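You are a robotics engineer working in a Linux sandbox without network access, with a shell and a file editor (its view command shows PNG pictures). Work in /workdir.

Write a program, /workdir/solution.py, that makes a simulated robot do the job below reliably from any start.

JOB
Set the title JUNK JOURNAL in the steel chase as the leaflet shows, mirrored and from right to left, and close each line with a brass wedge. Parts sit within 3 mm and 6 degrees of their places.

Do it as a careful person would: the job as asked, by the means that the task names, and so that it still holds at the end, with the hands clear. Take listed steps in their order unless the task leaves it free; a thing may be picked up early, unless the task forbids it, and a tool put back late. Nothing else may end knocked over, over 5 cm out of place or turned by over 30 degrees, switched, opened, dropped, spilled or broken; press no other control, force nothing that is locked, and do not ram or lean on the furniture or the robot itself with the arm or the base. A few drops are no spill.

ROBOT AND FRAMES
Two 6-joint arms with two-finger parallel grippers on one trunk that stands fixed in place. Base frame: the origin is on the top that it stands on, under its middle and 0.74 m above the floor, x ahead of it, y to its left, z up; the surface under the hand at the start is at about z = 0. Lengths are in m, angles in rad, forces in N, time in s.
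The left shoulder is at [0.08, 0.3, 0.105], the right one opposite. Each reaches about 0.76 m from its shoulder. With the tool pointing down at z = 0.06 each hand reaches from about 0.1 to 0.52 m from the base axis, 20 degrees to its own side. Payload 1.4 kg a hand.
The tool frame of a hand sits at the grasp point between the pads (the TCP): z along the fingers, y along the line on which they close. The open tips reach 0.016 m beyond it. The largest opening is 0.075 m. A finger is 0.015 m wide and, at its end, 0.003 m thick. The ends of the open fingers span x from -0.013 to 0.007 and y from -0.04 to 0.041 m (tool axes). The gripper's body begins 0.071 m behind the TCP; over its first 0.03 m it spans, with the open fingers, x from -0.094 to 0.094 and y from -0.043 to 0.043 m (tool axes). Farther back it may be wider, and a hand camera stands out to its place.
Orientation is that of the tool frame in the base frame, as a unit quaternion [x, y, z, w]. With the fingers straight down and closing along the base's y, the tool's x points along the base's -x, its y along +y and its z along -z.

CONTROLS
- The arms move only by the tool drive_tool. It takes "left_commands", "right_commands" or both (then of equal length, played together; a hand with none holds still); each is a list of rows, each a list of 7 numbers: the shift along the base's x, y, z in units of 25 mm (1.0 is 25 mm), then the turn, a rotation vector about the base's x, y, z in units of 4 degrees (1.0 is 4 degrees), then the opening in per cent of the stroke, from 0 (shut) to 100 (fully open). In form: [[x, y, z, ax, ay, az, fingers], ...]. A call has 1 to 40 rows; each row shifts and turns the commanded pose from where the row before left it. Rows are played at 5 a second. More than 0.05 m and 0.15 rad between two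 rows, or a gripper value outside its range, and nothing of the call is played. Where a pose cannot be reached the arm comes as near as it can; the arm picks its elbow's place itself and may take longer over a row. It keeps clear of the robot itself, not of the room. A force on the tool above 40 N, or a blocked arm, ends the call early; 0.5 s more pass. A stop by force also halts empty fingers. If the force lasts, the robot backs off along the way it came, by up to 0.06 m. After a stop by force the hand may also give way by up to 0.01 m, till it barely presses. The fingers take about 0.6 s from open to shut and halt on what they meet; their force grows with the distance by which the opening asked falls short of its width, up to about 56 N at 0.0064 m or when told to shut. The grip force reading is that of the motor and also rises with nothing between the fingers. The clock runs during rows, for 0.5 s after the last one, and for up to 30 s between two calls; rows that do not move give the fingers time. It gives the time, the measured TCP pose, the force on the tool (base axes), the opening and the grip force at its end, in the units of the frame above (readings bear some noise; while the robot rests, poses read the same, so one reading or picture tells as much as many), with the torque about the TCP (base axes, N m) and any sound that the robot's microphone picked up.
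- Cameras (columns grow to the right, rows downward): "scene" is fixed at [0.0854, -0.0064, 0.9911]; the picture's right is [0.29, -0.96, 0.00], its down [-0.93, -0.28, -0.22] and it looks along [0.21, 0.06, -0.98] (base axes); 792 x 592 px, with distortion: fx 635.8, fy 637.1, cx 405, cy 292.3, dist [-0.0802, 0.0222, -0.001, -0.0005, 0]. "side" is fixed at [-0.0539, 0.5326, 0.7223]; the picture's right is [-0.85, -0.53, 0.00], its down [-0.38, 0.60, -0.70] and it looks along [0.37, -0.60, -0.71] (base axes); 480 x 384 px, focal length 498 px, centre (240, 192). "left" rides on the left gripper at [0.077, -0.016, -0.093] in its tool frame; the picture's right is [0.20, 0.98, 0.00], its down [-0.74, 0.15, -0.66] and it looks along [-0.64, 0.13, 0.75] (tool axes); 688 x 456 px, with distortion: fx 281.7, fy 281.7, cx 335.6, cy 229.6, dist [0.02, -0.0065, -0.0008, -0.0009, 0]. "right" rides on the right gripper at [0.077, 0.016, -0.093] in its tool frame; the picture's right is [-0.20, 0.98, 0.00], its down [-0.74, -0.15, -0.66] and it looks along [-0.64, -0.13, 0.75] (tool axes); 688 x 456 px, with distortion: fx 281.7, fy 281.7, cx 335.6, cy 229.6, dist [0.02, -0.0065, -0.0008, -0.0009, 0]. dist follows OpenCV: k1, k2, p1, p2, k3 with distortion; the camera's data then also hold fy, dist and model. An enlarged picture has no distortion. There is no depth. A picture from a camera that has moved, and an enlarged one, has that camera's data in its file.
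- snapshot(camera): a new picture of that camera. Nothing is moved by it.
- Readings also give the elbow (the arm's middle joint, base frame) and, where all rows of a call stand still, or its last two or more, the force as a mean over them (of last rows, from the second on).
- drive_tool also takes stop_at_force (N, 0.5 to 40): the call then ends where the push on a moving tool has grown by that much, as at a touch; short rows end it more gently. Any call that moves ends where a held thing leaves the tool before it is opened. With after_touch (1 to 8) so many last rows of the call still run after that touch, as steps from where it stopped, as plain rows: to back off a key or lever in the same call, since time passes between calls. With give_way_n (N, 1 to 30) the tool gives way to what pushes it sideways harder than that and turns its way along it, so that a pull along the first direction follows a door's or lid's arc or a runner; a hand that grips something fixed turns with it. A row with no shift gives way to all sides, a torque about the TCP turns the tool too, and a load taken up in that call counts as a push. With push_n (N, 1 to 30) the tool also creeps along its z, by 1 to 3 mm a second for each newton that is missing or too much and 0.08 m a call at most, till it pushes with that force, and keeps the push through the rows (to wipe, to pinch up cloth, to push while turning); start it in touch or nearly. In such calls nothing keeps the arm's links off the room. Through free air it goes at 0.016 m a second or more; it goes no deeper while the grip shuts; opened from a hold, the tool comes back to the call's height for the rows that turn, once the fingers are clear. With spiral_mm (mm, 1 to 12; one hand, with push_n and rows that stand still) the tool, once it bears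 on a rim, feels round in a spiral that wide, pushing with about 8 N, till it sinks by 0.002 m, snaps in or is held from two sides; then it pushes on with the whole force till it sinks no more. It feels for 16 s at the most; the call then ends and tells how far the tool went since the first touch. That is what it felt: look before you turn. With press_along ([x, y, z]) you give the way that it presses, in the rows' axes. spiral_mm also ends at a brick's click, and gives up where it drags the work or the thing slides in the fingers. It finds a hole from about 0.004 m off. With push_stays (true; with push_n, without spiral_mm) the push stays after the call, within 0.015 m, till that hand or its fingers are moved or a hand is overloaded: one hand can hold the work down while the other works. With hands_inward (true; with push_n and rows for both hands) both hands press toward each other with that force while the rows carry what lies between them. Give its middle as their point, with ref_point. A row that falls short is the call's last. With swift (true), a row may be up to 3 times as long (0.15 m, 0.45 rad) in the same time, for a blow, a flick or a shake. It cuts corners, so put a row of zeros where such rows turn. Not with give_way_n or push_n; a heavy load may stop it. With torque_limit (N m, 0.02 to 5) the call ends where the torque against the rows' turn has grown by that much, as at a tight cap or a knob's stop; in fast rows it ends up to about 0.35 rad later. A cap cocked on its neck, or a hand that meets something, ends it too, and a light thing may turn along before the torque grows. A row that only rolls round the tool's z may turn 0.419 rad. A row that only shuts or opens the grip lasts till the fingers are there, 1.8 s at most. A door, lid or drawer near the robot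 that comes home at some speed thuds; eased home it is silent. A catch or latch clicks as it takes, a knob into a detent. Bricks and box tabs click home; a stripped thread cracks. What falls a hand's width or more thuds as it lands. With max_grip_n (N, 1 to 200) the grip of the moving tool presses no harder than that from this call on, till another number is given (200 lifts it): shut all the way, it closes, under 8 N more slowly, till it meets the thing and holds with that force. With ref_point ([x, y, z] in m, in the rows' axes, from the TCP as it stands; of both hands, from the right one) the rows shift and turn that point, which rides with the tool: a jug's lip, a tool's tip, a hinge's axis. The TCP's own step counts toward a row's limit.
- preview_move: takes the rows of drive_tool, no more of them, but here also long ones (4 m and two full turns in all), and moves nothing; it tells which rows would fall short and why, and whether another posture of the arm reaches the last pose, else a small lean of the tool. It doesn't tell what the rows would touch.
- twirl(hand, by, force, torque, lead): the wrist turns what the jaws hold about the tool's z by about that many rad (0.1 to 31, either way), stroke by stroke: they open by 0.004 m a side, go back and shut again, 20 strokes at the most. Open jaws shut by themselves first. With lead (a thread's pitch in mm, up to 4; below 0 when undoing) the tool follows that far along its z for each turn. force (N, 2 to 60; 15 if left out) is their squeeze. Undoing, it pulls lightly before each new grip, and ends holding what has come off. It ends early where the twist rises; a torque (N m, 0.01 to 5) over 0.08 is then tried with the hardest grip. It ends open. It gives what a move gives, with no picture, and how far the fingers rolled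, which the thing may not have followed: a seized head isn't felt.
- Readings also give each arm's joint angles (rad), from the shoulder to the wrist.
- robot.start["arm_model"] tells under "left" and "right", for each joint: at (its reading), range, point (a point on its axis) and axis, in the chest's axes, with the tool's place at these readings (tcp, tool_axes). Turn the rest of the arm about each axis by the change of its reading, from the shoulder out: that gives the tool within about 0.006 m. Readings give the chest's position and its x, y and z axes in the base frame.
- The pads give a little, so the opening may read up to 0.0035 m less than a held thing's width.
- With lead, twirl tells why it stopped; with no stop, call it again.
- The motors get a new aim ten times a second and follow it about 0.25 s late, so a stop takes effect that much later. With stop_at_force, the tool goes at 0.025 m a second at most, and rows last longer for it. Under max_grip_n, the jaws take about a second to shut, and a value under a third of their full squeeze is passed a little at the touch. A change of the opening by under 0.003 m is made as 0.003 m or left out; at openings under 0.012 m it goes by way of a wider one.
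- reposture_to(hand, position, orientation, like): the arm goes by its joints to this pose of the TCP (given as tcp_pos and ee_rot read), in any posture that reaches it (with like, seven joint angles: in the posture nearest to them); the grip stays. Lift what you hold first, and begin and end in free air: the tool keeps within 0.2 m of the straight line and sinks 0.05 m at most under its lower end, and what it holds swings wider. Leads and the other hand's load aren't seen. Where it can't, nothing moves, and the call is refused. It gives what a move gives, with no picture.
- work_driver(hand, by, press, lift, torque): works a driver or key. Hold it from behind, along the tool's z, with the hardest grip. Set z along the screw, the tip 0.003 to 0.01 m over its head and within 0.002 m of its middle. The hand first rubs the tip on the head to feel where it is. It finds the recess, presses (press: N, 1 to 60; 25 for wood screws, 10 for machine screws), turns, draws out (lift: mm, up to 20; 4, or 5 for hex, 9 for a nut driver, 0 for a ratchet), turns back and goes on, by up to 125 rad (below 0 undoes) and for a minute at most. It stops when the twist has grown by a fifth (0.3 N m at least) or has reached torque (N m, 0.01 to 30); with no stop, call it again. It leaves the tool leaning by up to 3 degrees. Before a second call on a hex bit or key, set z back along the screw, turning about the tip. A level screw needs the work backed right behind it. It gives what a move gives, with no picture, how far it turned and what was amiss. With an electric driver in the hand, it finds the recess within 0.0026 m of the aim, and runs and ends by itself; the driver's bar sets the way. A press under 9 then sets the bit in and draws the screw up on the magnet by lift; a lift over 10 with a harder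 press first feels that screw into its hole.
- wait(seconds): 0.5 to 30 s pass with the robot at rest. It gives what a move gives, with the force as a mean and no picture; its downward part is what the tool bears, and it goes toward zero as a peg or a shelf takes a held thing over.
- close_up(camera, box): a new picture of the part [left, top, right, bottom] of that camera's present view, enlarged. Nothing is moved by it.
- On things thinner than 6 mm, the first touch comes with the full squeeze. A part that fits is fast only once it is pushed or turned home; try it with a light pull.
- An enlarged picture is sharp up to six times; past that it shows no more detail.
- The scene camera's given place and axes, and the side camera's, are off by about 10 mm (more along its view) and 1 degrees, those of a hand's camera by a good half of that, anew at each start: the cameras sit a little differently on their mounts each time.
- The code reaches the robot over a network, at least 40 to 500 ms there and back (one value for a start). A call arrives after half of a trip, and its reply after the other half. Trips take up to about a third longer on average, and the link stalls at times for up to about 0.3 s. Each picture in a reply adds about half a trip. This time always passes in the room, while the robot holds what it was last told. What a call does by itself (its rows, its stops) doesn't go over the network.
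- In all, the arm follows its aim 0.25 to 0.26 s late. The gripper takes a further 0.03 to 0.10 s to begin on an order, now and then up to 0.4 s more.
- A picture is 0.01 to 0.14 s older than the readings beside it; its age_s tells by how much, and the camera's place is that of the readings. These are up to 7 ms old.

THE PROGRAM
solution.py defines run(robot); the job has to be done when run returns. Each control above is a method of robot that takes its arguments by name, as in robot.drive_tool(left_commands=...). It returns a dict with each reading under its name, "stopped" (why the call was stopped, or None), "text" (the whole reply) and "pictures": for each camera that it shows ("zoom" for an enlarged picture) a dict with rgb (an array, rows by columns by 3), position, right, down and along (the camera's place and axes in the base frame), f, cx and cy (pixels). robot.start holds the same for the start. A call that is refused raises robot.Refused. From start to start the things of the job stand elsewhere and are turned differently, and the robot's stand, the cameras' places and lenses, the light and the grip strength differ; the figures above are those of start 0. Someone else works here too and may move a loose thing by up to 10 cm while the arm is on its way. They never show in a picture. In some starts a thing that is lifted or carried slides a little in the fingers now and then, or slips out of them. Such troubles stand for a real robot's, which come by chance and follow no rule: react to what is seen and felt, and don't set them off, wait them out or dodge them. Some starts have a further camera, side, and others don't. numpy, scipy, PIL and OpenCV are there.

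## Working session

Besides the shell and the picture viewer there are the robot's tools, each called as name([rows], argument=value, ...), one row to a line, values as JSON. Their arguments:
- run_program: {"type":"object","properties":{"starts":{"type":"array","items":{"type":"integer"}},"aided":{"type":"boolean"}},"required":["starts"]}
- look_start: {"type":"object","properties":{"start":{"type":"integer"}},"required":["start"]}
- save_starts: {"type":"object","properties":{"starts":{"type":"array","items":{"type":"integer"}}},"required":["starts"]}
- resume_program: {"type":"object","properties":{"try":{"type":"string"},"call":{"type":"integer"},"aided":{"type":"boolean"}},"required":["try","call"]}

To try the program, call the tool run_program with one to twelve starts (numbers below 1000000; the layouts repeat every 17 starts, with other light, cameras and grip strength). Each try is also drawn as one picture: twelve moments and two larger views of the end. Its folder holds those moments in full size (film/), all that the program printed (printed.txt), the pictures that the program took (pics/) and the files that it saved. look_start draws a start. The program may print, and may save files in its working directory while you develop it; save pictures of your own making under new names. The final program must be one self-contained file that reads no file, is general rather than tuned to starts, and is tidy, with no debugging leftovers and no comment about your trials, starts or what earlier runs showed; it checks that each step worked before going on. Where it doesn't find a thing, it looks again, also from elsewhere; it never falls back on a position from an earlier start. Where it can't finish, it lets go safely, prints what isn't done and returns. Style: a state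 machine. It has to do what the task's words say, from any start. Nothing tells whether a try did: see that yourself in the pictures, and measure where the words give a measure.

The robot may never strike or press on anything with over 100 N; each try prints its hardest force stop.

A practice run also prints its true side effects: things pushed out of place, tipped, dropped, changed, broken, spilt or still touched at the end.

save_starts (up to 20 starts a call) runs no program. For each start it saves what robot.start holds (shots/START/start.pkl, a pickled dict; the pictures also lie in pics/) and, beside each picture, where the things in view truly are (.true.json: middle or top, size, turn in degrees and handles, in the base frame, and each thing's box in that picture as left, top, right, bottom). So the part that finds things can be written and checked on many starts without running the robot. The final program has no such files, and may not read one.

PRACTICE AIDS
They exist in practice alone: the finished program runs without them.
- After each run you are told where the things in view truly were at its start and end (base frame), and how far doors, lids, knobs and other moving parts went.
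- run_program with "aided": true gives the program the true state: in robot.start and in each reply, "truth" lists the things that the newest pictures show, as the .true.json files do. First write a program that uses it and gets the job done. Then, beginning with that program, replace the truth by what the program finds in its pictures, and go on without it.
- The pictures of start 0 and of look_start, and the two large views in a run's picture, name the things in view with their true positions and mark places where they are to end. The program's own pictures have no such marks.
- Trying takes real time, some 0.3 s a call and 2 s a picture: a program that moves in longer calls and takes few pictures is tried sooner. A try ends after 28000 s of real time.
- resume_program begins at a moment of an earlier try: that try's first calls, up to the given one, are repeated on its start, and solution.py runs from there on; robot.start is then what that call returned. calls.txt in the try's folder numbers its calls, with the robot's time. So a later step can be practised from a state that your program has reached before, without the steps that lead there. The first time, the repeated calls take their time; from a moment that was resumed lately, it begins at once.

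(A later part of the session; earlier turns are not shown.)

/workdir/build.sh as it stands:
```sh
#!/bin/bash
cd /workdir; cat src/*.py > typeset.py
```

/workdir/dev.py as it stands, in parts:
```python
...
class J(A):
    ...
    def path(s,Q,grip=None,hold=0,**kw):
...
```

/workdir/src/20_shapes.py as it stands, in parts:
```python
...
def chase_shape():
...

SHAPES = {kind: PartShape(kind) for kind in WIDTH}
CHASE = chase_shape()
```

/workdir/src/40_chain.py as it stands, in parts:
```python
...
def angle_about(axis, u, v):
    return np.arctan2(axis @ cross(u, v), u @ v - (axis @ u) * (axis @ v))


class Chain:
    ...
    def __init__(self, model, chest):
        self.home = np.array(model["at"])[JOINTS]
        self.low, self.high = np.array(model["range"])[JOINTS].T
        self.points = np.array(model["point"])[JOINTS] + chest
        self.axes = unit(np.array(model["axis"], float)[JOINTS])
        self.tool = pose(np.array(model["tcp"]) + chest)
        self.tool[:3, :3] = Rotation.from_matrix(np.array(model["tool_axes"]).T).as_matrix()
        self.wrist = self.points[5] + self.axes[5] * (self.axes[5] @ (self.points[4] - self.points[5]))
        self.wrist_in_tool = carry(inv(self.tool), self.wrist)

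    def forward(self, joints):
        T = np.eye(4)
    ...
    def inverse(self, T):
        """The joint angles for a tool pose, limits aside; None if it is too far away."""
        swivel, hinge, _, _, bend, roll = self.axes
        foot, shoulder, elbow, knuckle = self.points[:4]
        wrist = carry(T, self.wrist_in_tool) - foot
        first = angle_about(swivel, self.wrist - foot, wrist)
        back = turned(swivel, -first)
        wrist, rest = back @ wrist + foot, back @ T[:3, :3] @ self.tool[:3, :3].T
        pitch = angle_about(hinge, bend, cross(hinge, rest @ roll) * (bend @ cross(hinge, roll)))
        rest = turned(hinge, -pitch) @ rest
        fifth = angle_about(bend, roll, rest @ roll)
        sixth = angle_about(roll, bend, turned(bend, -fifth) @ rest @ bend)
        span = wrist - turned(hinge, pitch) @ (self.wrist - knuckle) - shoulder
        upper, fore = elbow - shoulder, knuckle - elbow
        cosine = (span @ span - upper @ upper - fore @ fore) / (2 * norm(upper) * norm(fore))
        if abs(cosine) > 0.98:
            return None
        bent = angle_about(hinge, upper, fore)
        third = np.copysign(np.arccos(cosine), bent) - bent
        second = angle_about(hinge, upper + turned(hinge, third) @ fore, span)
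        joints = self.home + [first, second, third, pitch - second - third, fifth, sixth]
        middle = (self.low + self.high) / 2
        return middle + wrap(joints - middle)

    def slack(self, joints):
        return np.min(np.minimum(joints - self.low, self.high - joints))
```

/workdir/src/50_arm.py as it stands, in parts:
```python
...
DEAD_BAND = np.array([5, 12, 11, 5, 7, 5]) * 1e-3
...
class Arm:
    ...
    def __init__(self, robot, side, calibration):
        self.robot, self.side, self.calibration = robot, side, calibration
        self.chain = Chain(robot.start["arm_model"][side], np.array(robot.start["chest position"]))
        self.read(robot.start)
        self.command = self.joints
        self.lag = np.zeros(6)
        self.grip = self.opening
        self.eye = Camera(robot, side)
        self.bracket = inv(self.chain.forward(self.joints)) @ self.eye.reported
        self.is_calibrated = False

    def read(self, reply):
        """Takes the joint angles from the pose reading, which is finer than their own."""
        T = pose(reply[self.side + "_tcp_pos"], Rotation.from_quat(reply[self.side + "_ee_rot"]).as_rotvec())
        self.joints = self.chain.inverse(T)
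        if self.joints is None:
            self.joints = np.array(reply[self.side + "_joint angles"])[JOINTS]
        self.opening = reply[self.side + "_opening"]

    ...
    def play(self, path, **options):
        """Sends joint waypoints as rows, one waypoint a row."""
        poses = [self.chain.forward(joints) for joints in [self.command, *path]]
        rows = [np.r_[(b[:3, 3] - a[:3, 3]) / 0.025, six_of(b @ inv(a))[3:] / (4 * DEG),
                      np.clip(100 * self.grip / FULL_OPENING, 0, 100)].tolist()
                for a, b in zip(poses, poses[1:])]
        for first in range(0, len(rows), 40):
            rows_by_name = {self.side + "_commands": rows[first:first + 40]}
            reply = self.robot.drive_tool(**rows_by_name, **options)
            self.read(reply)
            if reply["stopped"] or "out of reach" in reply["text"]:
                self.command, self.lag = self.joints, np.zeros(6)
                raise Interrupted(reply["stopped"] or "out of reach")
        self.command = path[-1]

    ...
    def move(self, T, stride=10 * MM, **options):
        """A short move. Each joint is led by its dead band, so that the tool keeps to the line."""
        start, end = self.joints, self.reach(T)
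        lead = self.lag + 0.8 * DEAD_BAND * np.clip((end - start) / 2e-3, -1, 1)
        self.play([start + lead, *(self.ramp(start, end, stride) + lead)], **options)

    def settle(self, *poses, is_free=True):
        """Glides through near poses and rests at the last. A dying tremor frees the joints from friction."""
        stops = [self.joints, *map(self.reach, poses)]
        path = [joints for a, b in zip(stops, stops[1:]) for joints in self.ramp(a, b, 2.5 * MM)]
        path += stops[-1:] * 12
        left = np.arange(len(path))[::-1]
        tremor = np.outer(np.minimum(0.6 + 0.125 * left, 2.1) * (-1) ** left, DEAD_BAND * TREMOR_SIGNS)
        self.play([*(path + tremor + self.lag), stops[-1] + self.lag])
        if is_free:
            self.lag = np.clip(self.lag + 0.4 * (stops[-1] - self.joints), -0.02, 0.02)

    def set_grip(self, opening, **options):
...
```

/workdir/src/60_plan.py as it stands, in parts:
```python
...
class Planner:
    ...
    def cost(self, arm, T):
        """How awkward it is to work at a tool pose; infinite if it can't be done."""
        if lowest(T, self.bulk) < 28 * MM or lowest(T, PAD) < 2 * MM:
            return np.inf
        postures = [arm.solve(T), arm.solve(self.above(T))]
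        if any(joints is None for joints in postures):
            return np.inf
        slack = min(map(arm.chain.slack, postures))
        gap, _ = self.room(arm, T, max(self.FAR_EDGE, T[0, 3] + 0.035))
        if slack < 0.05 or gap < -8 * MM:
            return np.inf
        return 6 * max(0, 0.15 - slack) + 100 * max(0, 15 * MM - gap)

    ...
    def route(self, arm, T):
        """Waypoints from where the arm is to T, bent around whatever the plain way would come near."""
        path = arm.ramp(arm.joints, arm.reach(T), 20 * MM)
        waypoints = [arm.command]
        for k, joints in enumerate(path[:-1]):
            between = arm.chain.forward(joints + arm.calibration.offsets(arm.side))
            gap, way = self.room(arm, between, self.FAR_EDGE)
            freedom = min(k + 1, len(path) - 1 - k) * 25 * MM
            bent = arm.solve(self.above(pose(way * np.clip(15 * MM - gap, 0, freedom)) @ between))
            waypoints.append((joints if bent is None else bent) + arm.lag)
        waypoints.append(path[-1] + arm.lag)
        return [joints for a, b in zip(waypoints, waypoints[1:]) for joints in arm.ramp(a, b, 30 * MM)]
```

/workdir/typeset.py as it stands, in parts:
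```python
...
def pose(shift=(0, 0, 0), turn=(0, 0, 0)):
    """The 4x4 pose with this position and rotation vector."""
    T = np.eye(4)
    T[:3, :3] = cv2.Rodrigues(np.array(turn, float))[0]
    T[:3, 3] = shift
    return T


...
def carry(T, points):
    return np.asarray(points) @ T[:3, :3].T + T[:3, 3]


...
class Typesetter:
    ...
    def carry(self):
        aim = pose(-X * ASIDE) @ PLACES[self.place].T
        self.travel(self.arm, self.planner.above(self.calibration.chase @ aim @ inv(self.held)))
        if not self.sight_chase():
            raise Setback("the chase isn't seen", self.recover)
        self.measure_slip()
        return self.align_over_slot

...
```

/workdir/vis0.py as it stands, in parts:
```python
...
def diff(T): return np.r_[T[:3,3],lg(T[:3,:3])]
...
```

```bash
cd /workdir && cp -r src src_018 && python - <<'EOF'
import re
def sub(path, old, new, count=1):
    s=open(path).read()
    assert old in s, (path, old)
    open(path,'w').write(s.replace(old,new) if count==0 else s.replace(old,new,count))
A='src/50_arm.py'
sub(A,"        self.lag = np.zeros(6)\n","")
sub(A,"self.command, self.lag = self.joints, np.zeros(6)","self.command = self.joints")
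sub(A,"lead = self.lag + 0.8","lead = 0.8")
sub(A,"""        self.play([*(path + tremor + self.lag), stops[-1] + self.lag])
        if is_free:
            self.lag = np.clip(self.lag + 0.4 * (stops[-1] - self.joints), -0.02, 0.02)
""","""        self.play([*(path + tremor), stops[-1]])
        if is_free:
            drift = np.clip((self.joints - self.command) / DEAD_BAND, -1.2, 1.2)
            self.command = self.command + (drift - 0.65 * np.clip(drift, -0.4, 0.4)) * DEAD_BAND
""")
P='src/60_plan.py'
sub(P,"waypoints.append((joints if bent is None else bent) + arm.lag)","waypoints.append(joints if bent is None else bent)")
sub(P,"waypoints.append(path[-1] + arm.lag)","waypoints.append(path[-1])")
sub(P,"""        slack = min(map(arm.chain.slack, postures))
""","""        slack = min(min(arm.chain.slack(joints), arm.chain.bend(joints) / 2 - 0.17) for joints in postures)
""")
C='src/40_chain.py'
sub(C,"""        self.wrist_in_tool = carry(inv(self.tool), self.wrist)
""","""        self.wrist_in_tool = carry(inv(self.tool), self.wrist)
        self.bent = angle_about(self.axes[1], *np.diff(self.points[1:4], axis=0))
""")
sub(C,"""        bent = angle_about(hinge, upper, fore)
        third = np.copysign(np.arccos(cosine), bent) - bent
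""","""        third = np.copysign(np.arccos(cosine), self.bent) - self.bent
""")
sub(C,"""    def slack(self, joints):""","""    def bend(self, joints):
        \"\"\"How far the elbow is from straight.\"\"\"
        return abs(self.bent + joints[2] - self.home[2])

    def slack(self, joints):""")
S='src/20_shapes.py'
sub(S,"""SHAPES = {kind""","""def chase_walls():
    \"\"\"The chase's bars and the ends of its slots as boxes (pose, size).\"\"\"
    length, width, _ = CHASE_SIZE
    sides = sorted([-width / 2, width / 2] + [line.y + k * SLOT_WIDTH / 2 for line in LINES for k in (-1, 1)])
    for low, high in zip(sides[::2], sides[1::2]):
        yield pose(Y * (low + high) / 2), np.array([length, high - low, RIM])
    for line, sign in product(LINES, (-1, 1)):
        middle = sign * (length / 2 + line.half_length) / 2
        yield pose([middle, line.y, 0]), np.array([length / 2 - line.half_length, SLOT_WIDTH, RIM])


SHAPES = {kind""")
sub(S,"CHASE = chase_shape()\n","CHASE = chase_shape()\nWALLS = list(chase_walls())\n")
EOF
cat p1.py; cat layout.py
```

```text
from dbg import *
import pickle,layout,time,sys,types
for s in (3,7,12,4,1):
    d=pickle.load(open(f'shots/{s}/start.pkl','rb'));rb=types.SimpleNamespace(start=d);cal=Calibration()
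    arms=[Arm(rb,sd,cal) for sd in SIDES];P=Planner(arms);TH=layout.things(s)
    C=true_pose([x for x in TH if 'chase' in x['name']][0]);parts=[Part(kind_of(t),true_pose(t)) for t in TH if kind_of(t)]
    out=[];t0=time.time()
    for pl in PLACES:
        for hop in range(3):
            best=None
            for p in [p for p in parts if p.kind==pl.kind]:
                boxes=[(o.T,o.shape.size) for o in parts if o is not p]+[(C,CHASE_SIZE)]
                spots=[p.T[:3,3]]+[np.array([x,y,0]) for x in (.2,.26) for y in (-.08,0,.08,-.25)]
                for q in P.plans(p,C@pl.T,boxes,spots):
                    if best is None or q.cost<best.cost:best=q
            if best is None: out.append(pl.kind+':NONE');break
            lean=np.degrees(np.arcsin(-best.hold[2,0]))
            out.append('%s%s%s%+.0f/%.1f'%(pl.kind,'' if best.is_final else '~',best.arm.side[0],lean,best.cost))
            if best.is_final: parts.remove(best.part);break
            best.part.T=best.goal
    print(s,' '.join(out),'%.0fs'%(time.time()-t0))
import pickle, json, numpy as np, cv2, glob
def things(s):
    out={}
    for f in glob.glob(f'shots/{s}/pics/*.true.json'):
        for x in json.load(open(f))['things']:
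            out[(x['name'],tuple(x['centre']))]=x
    return list(out.values())
if __name__=='__main__':
  ims=[]
  for s in range(17):
    im=np.full((340,660,3),255,np.uint8)
    P=lambda x,y:(int(280-y*450),int(320-x*450))
    for y in (.3,-.3): cv2.circle(im,P(.06,y),15,(0,0,0),2)
    cv2.circle(im,P(0,0),20,(0,0,0),1)
    T=things(s)
    n=0
    for x in T:
        c=np.array(x['centre'][:2]);a=np.radians(x['yaw']);R=np.array([[np.cos(a),-np.sin(a)],[np.sin(a),np.cos(a)]])
        q=[c+R@(np.array(x['size'][:2])*k/2) for k in [(1,1),(1,-1),(-1,-1),(-1,1)]]
        cv2.polylines(im,[np.array([P(*v) for v in q])],True,(0,0,0))
        if 'letter' in x['name'] or 'wedge' in x['name']:
            n+=1
            cv2.putText(im,x['name'].split()[1][0].upper(),P(*(c+[0,-.015])),0,.45,(255,0,0),1)
        if x['tilt']: print(s,x)
    print(s,n,set(x['name'] for x in T if 'letter' not in x['name']))
    cv2.putText(im,str(s),(10,30),0,1,(0,0,255),2)
    cv2.rectangle(im,(0,0),(659,339),(0,0,0))
    ims.append(im)
  ims.append(np.zeros_like(ims[0]))
  cv2.imwrite('pics/layouts.png',np.vstack([np.hstack(ims[r*3:r*3+3]) for r in range(6)]))
```

```bash
cd /workdir && ./build.sh && sed -i 's/for s in (3,7,12,4,1):/for s in range(17):/' p1.py && time python p1.py
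```

```text
0 Jr+30/0.8 Ur+20/0.8 Nl+20/0.4 Kl+0/0.0 Wl+20/0.4 Jr+20/0.4 Or+20/0.4 U~l+0/2.9 Ul+10/0.1 R~l+0/3.1 Rl+10/0.1 Nl+30/0.8 Ar+10/0.1 Lr+10/0.1 Wr+20/0.4 1s
1 Jl+0/0.0 Ul+10/0.1 Nr+10/0.1 Kl+10/0.2 Wr+20/0.7 Jr+10/0.3 Or+20/0.4 Ul+0/0.0 Rl+0/0.0 Nl+10/0.1 A~r+0/3.4 Al+10/0.1 Ll+10/0.3 W~r+0/4.1 Wl+20/0.7 1s
2 Jr+0/0.0 Ur+0/0.0 Nr+10/0.1 Kr+10/0.1 Wr+0/0.0 Jr+10/0.1 Or+0/0.0 Ur+0/0.0 Rr+0/0.0 Nr+10/0.1 Ar+10/0.3 Lr+10/0.4 Wr+0/0.0 1s
3 Jl+30/1.0 Ur+0/0.0 Nr+0/0.0 Kr+0/0.5 Wr+0/0.0 J~l+30/4.2 Jr+0/0.0 Or+0/0.0 Ul+20/0.4 Rr+0/0.0 Nr+10/0.1 A~r+10/2.9 Ar+0/0.0 L~l+0/2.8 Lr+0/0.0 Wr+0/0.0 1s
4 Jr+0/0.0 Ur+0/0.0 Nr+0/0.0 Kr+0/0.0 Wr+0/0.0 Jr-10/1.8 Or+0/0.0 Ur+10/0.1 Rr+10/0.1 Nr+10/0.2 Ar+0/0.0 Lr+0/0.0 Wr+0/0.0 1s
5 Jr+10/0.1 Ul+10/0.2 Nr+10/0.1 Kl+10/0.1 Wl+20/0.5 J~l+0/3.0 Jr-10/1.7 Ol+30/1.2 Ul+10/0.1 Rl+10/0.2 Nr+30/0.8 A~r+20/3.6 Al+0/0.0 Ll+10/0.1 Wr+10/0.1 1s
6 Jl+10/0.1 Ul+10/0.3 Nr+10/0.1 K~l+0/3.2 Kr+10/0.1 Wr+20/0.4 Jl+20/0.6 Ol+30/0.8 Ur+30/1.0 Rl+30/1.2 Nr+30/0.8 Ar+20/0.4 Lr-10/0.3 Wr-10/0.1 1s
7 Jr+0/0.0 Ur+0/0.0 Nr+0/0.0 K~r+20/3.6 Kr+20/0.5 Wr+0/0.0 Jr+10/0.1 Or+10/0.1 Ur+10/0.1 Rr+10/0.1 Nr+0/0.0 Ar-10/0.5 Lr+20/0.7 Wr+0/0.0 1s
8 Jl+20/0.4 Ur+0/0.0 Nr+0/0.0 Kl+10/0.1 Wr+10/0.1 J~r+0/2.7 Jr+0/0.0 Or+10/0.1 Ul+10/0.1 Rl+10/0.1 Nl+0/0.0 A~r+0/2.9 Al+0/0.0 Lr+0/0.0 Wl+20/0.4 2s
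9 Jr+0/0.0 Ur+10/0.1 Nr+0/0.0 Kr+0/0.0 Wr+0/0.0 Jr+10/0.1 Or+20/0.4 Ur+0/0.2 Rr+10/0.5 Nr+20/0.6 Ar+0/0.0 Lr+10/0.1 Wr+0/0.0 0s
10 Jr+0/0.1 U~l+0/3.0 Ur+10/0.1 Nl+10/0.1 Kr+10/0.3 Wr+20/0.7 J~l+0/2.9 Jr+0/0.0 Or+0/0.0 U~l+10/3.2 Ul+10/0.1 Rr+20/0.4 Nl+30/0.8 Ar+10/0.1 L~l+0/3.0 Ll+10/0.1 Wr+10/0.1 3s
11 Jr+10/0.1 Ur+0/0.0 Nr+0/0.0 Kr+0/0.0 Wr+0/0.0 Jr+10/0.1 Or+0/0.0 Ur+0/0.0 Rr+0/0.0 Nr+0/0.0 Ar+0/0.0 Lr+10/0.1 Wr-20/0.4 1s
12 Jr-10/2.4 Ul+10/0.1 Nr+20/0.4 K~r+10/3.5 Kl+0/0.0 Wl+20/0.4 J~l+0/3.1 Jr+0/0.2 Ol+30/0.8 Ul+0/0.7 Rl+10/0.1 Nr+20/0.4 Ar+10/0.2 Ll+10/0.1 Wr+20/0.7 1s
13 Jl+20/0.4 Ul+10/0.1 Nl+10/0.1 Kl+0/0.0 Wr+20/0.4 Jr+20/0.4 Or+10/0.1 Ul+20/0.4 Rl+20/0.4 Nr+0/0.0 Al+10/0.1 Lr+10/0.1 Wr+20/0.4 1s
14 Jr+10/0.1 Ur+0/0.0 Nr+0/0.0 Kr+0/0.0 Wr+0/0.0 Jr+10/0.2 Or+10/0.1 Ur+10/0.1 Rr+0/0.0 Nr+0/0.0 Ar+0/0.0 Lr+0/0.0 Wr+0/0.0 1s
15 Jr+0/0.4 Ul+20/0.4 Nr+10/0.1 Kl+10/0.1 Wl+20/0.4 J~l+0/3.2 Jr+0/0.0 Or+0/0.0 Ur+10/0.6 Rl+10/0.1 Nr+20/0.6 A~r+0/2.9 Al+0/0.0 Lr+20/0.4 Wr+10/0.7 2s
16 Jr+10/0.1 Ur+10/0.1 Nr+10/0.1 Kr+20/0.4 Wr+20/0.7 Jl+20/0.4 Or+0/0.0 Ul+10/0.1 Rl+10/0.1 Nr+10/0.1 A~r-10/3.4 Al+0/0.0 Ll+10/0.1 Wr+10/0.5 1s
real	0m18.565s
user	0m18.575s
sys	0m0.108s
```

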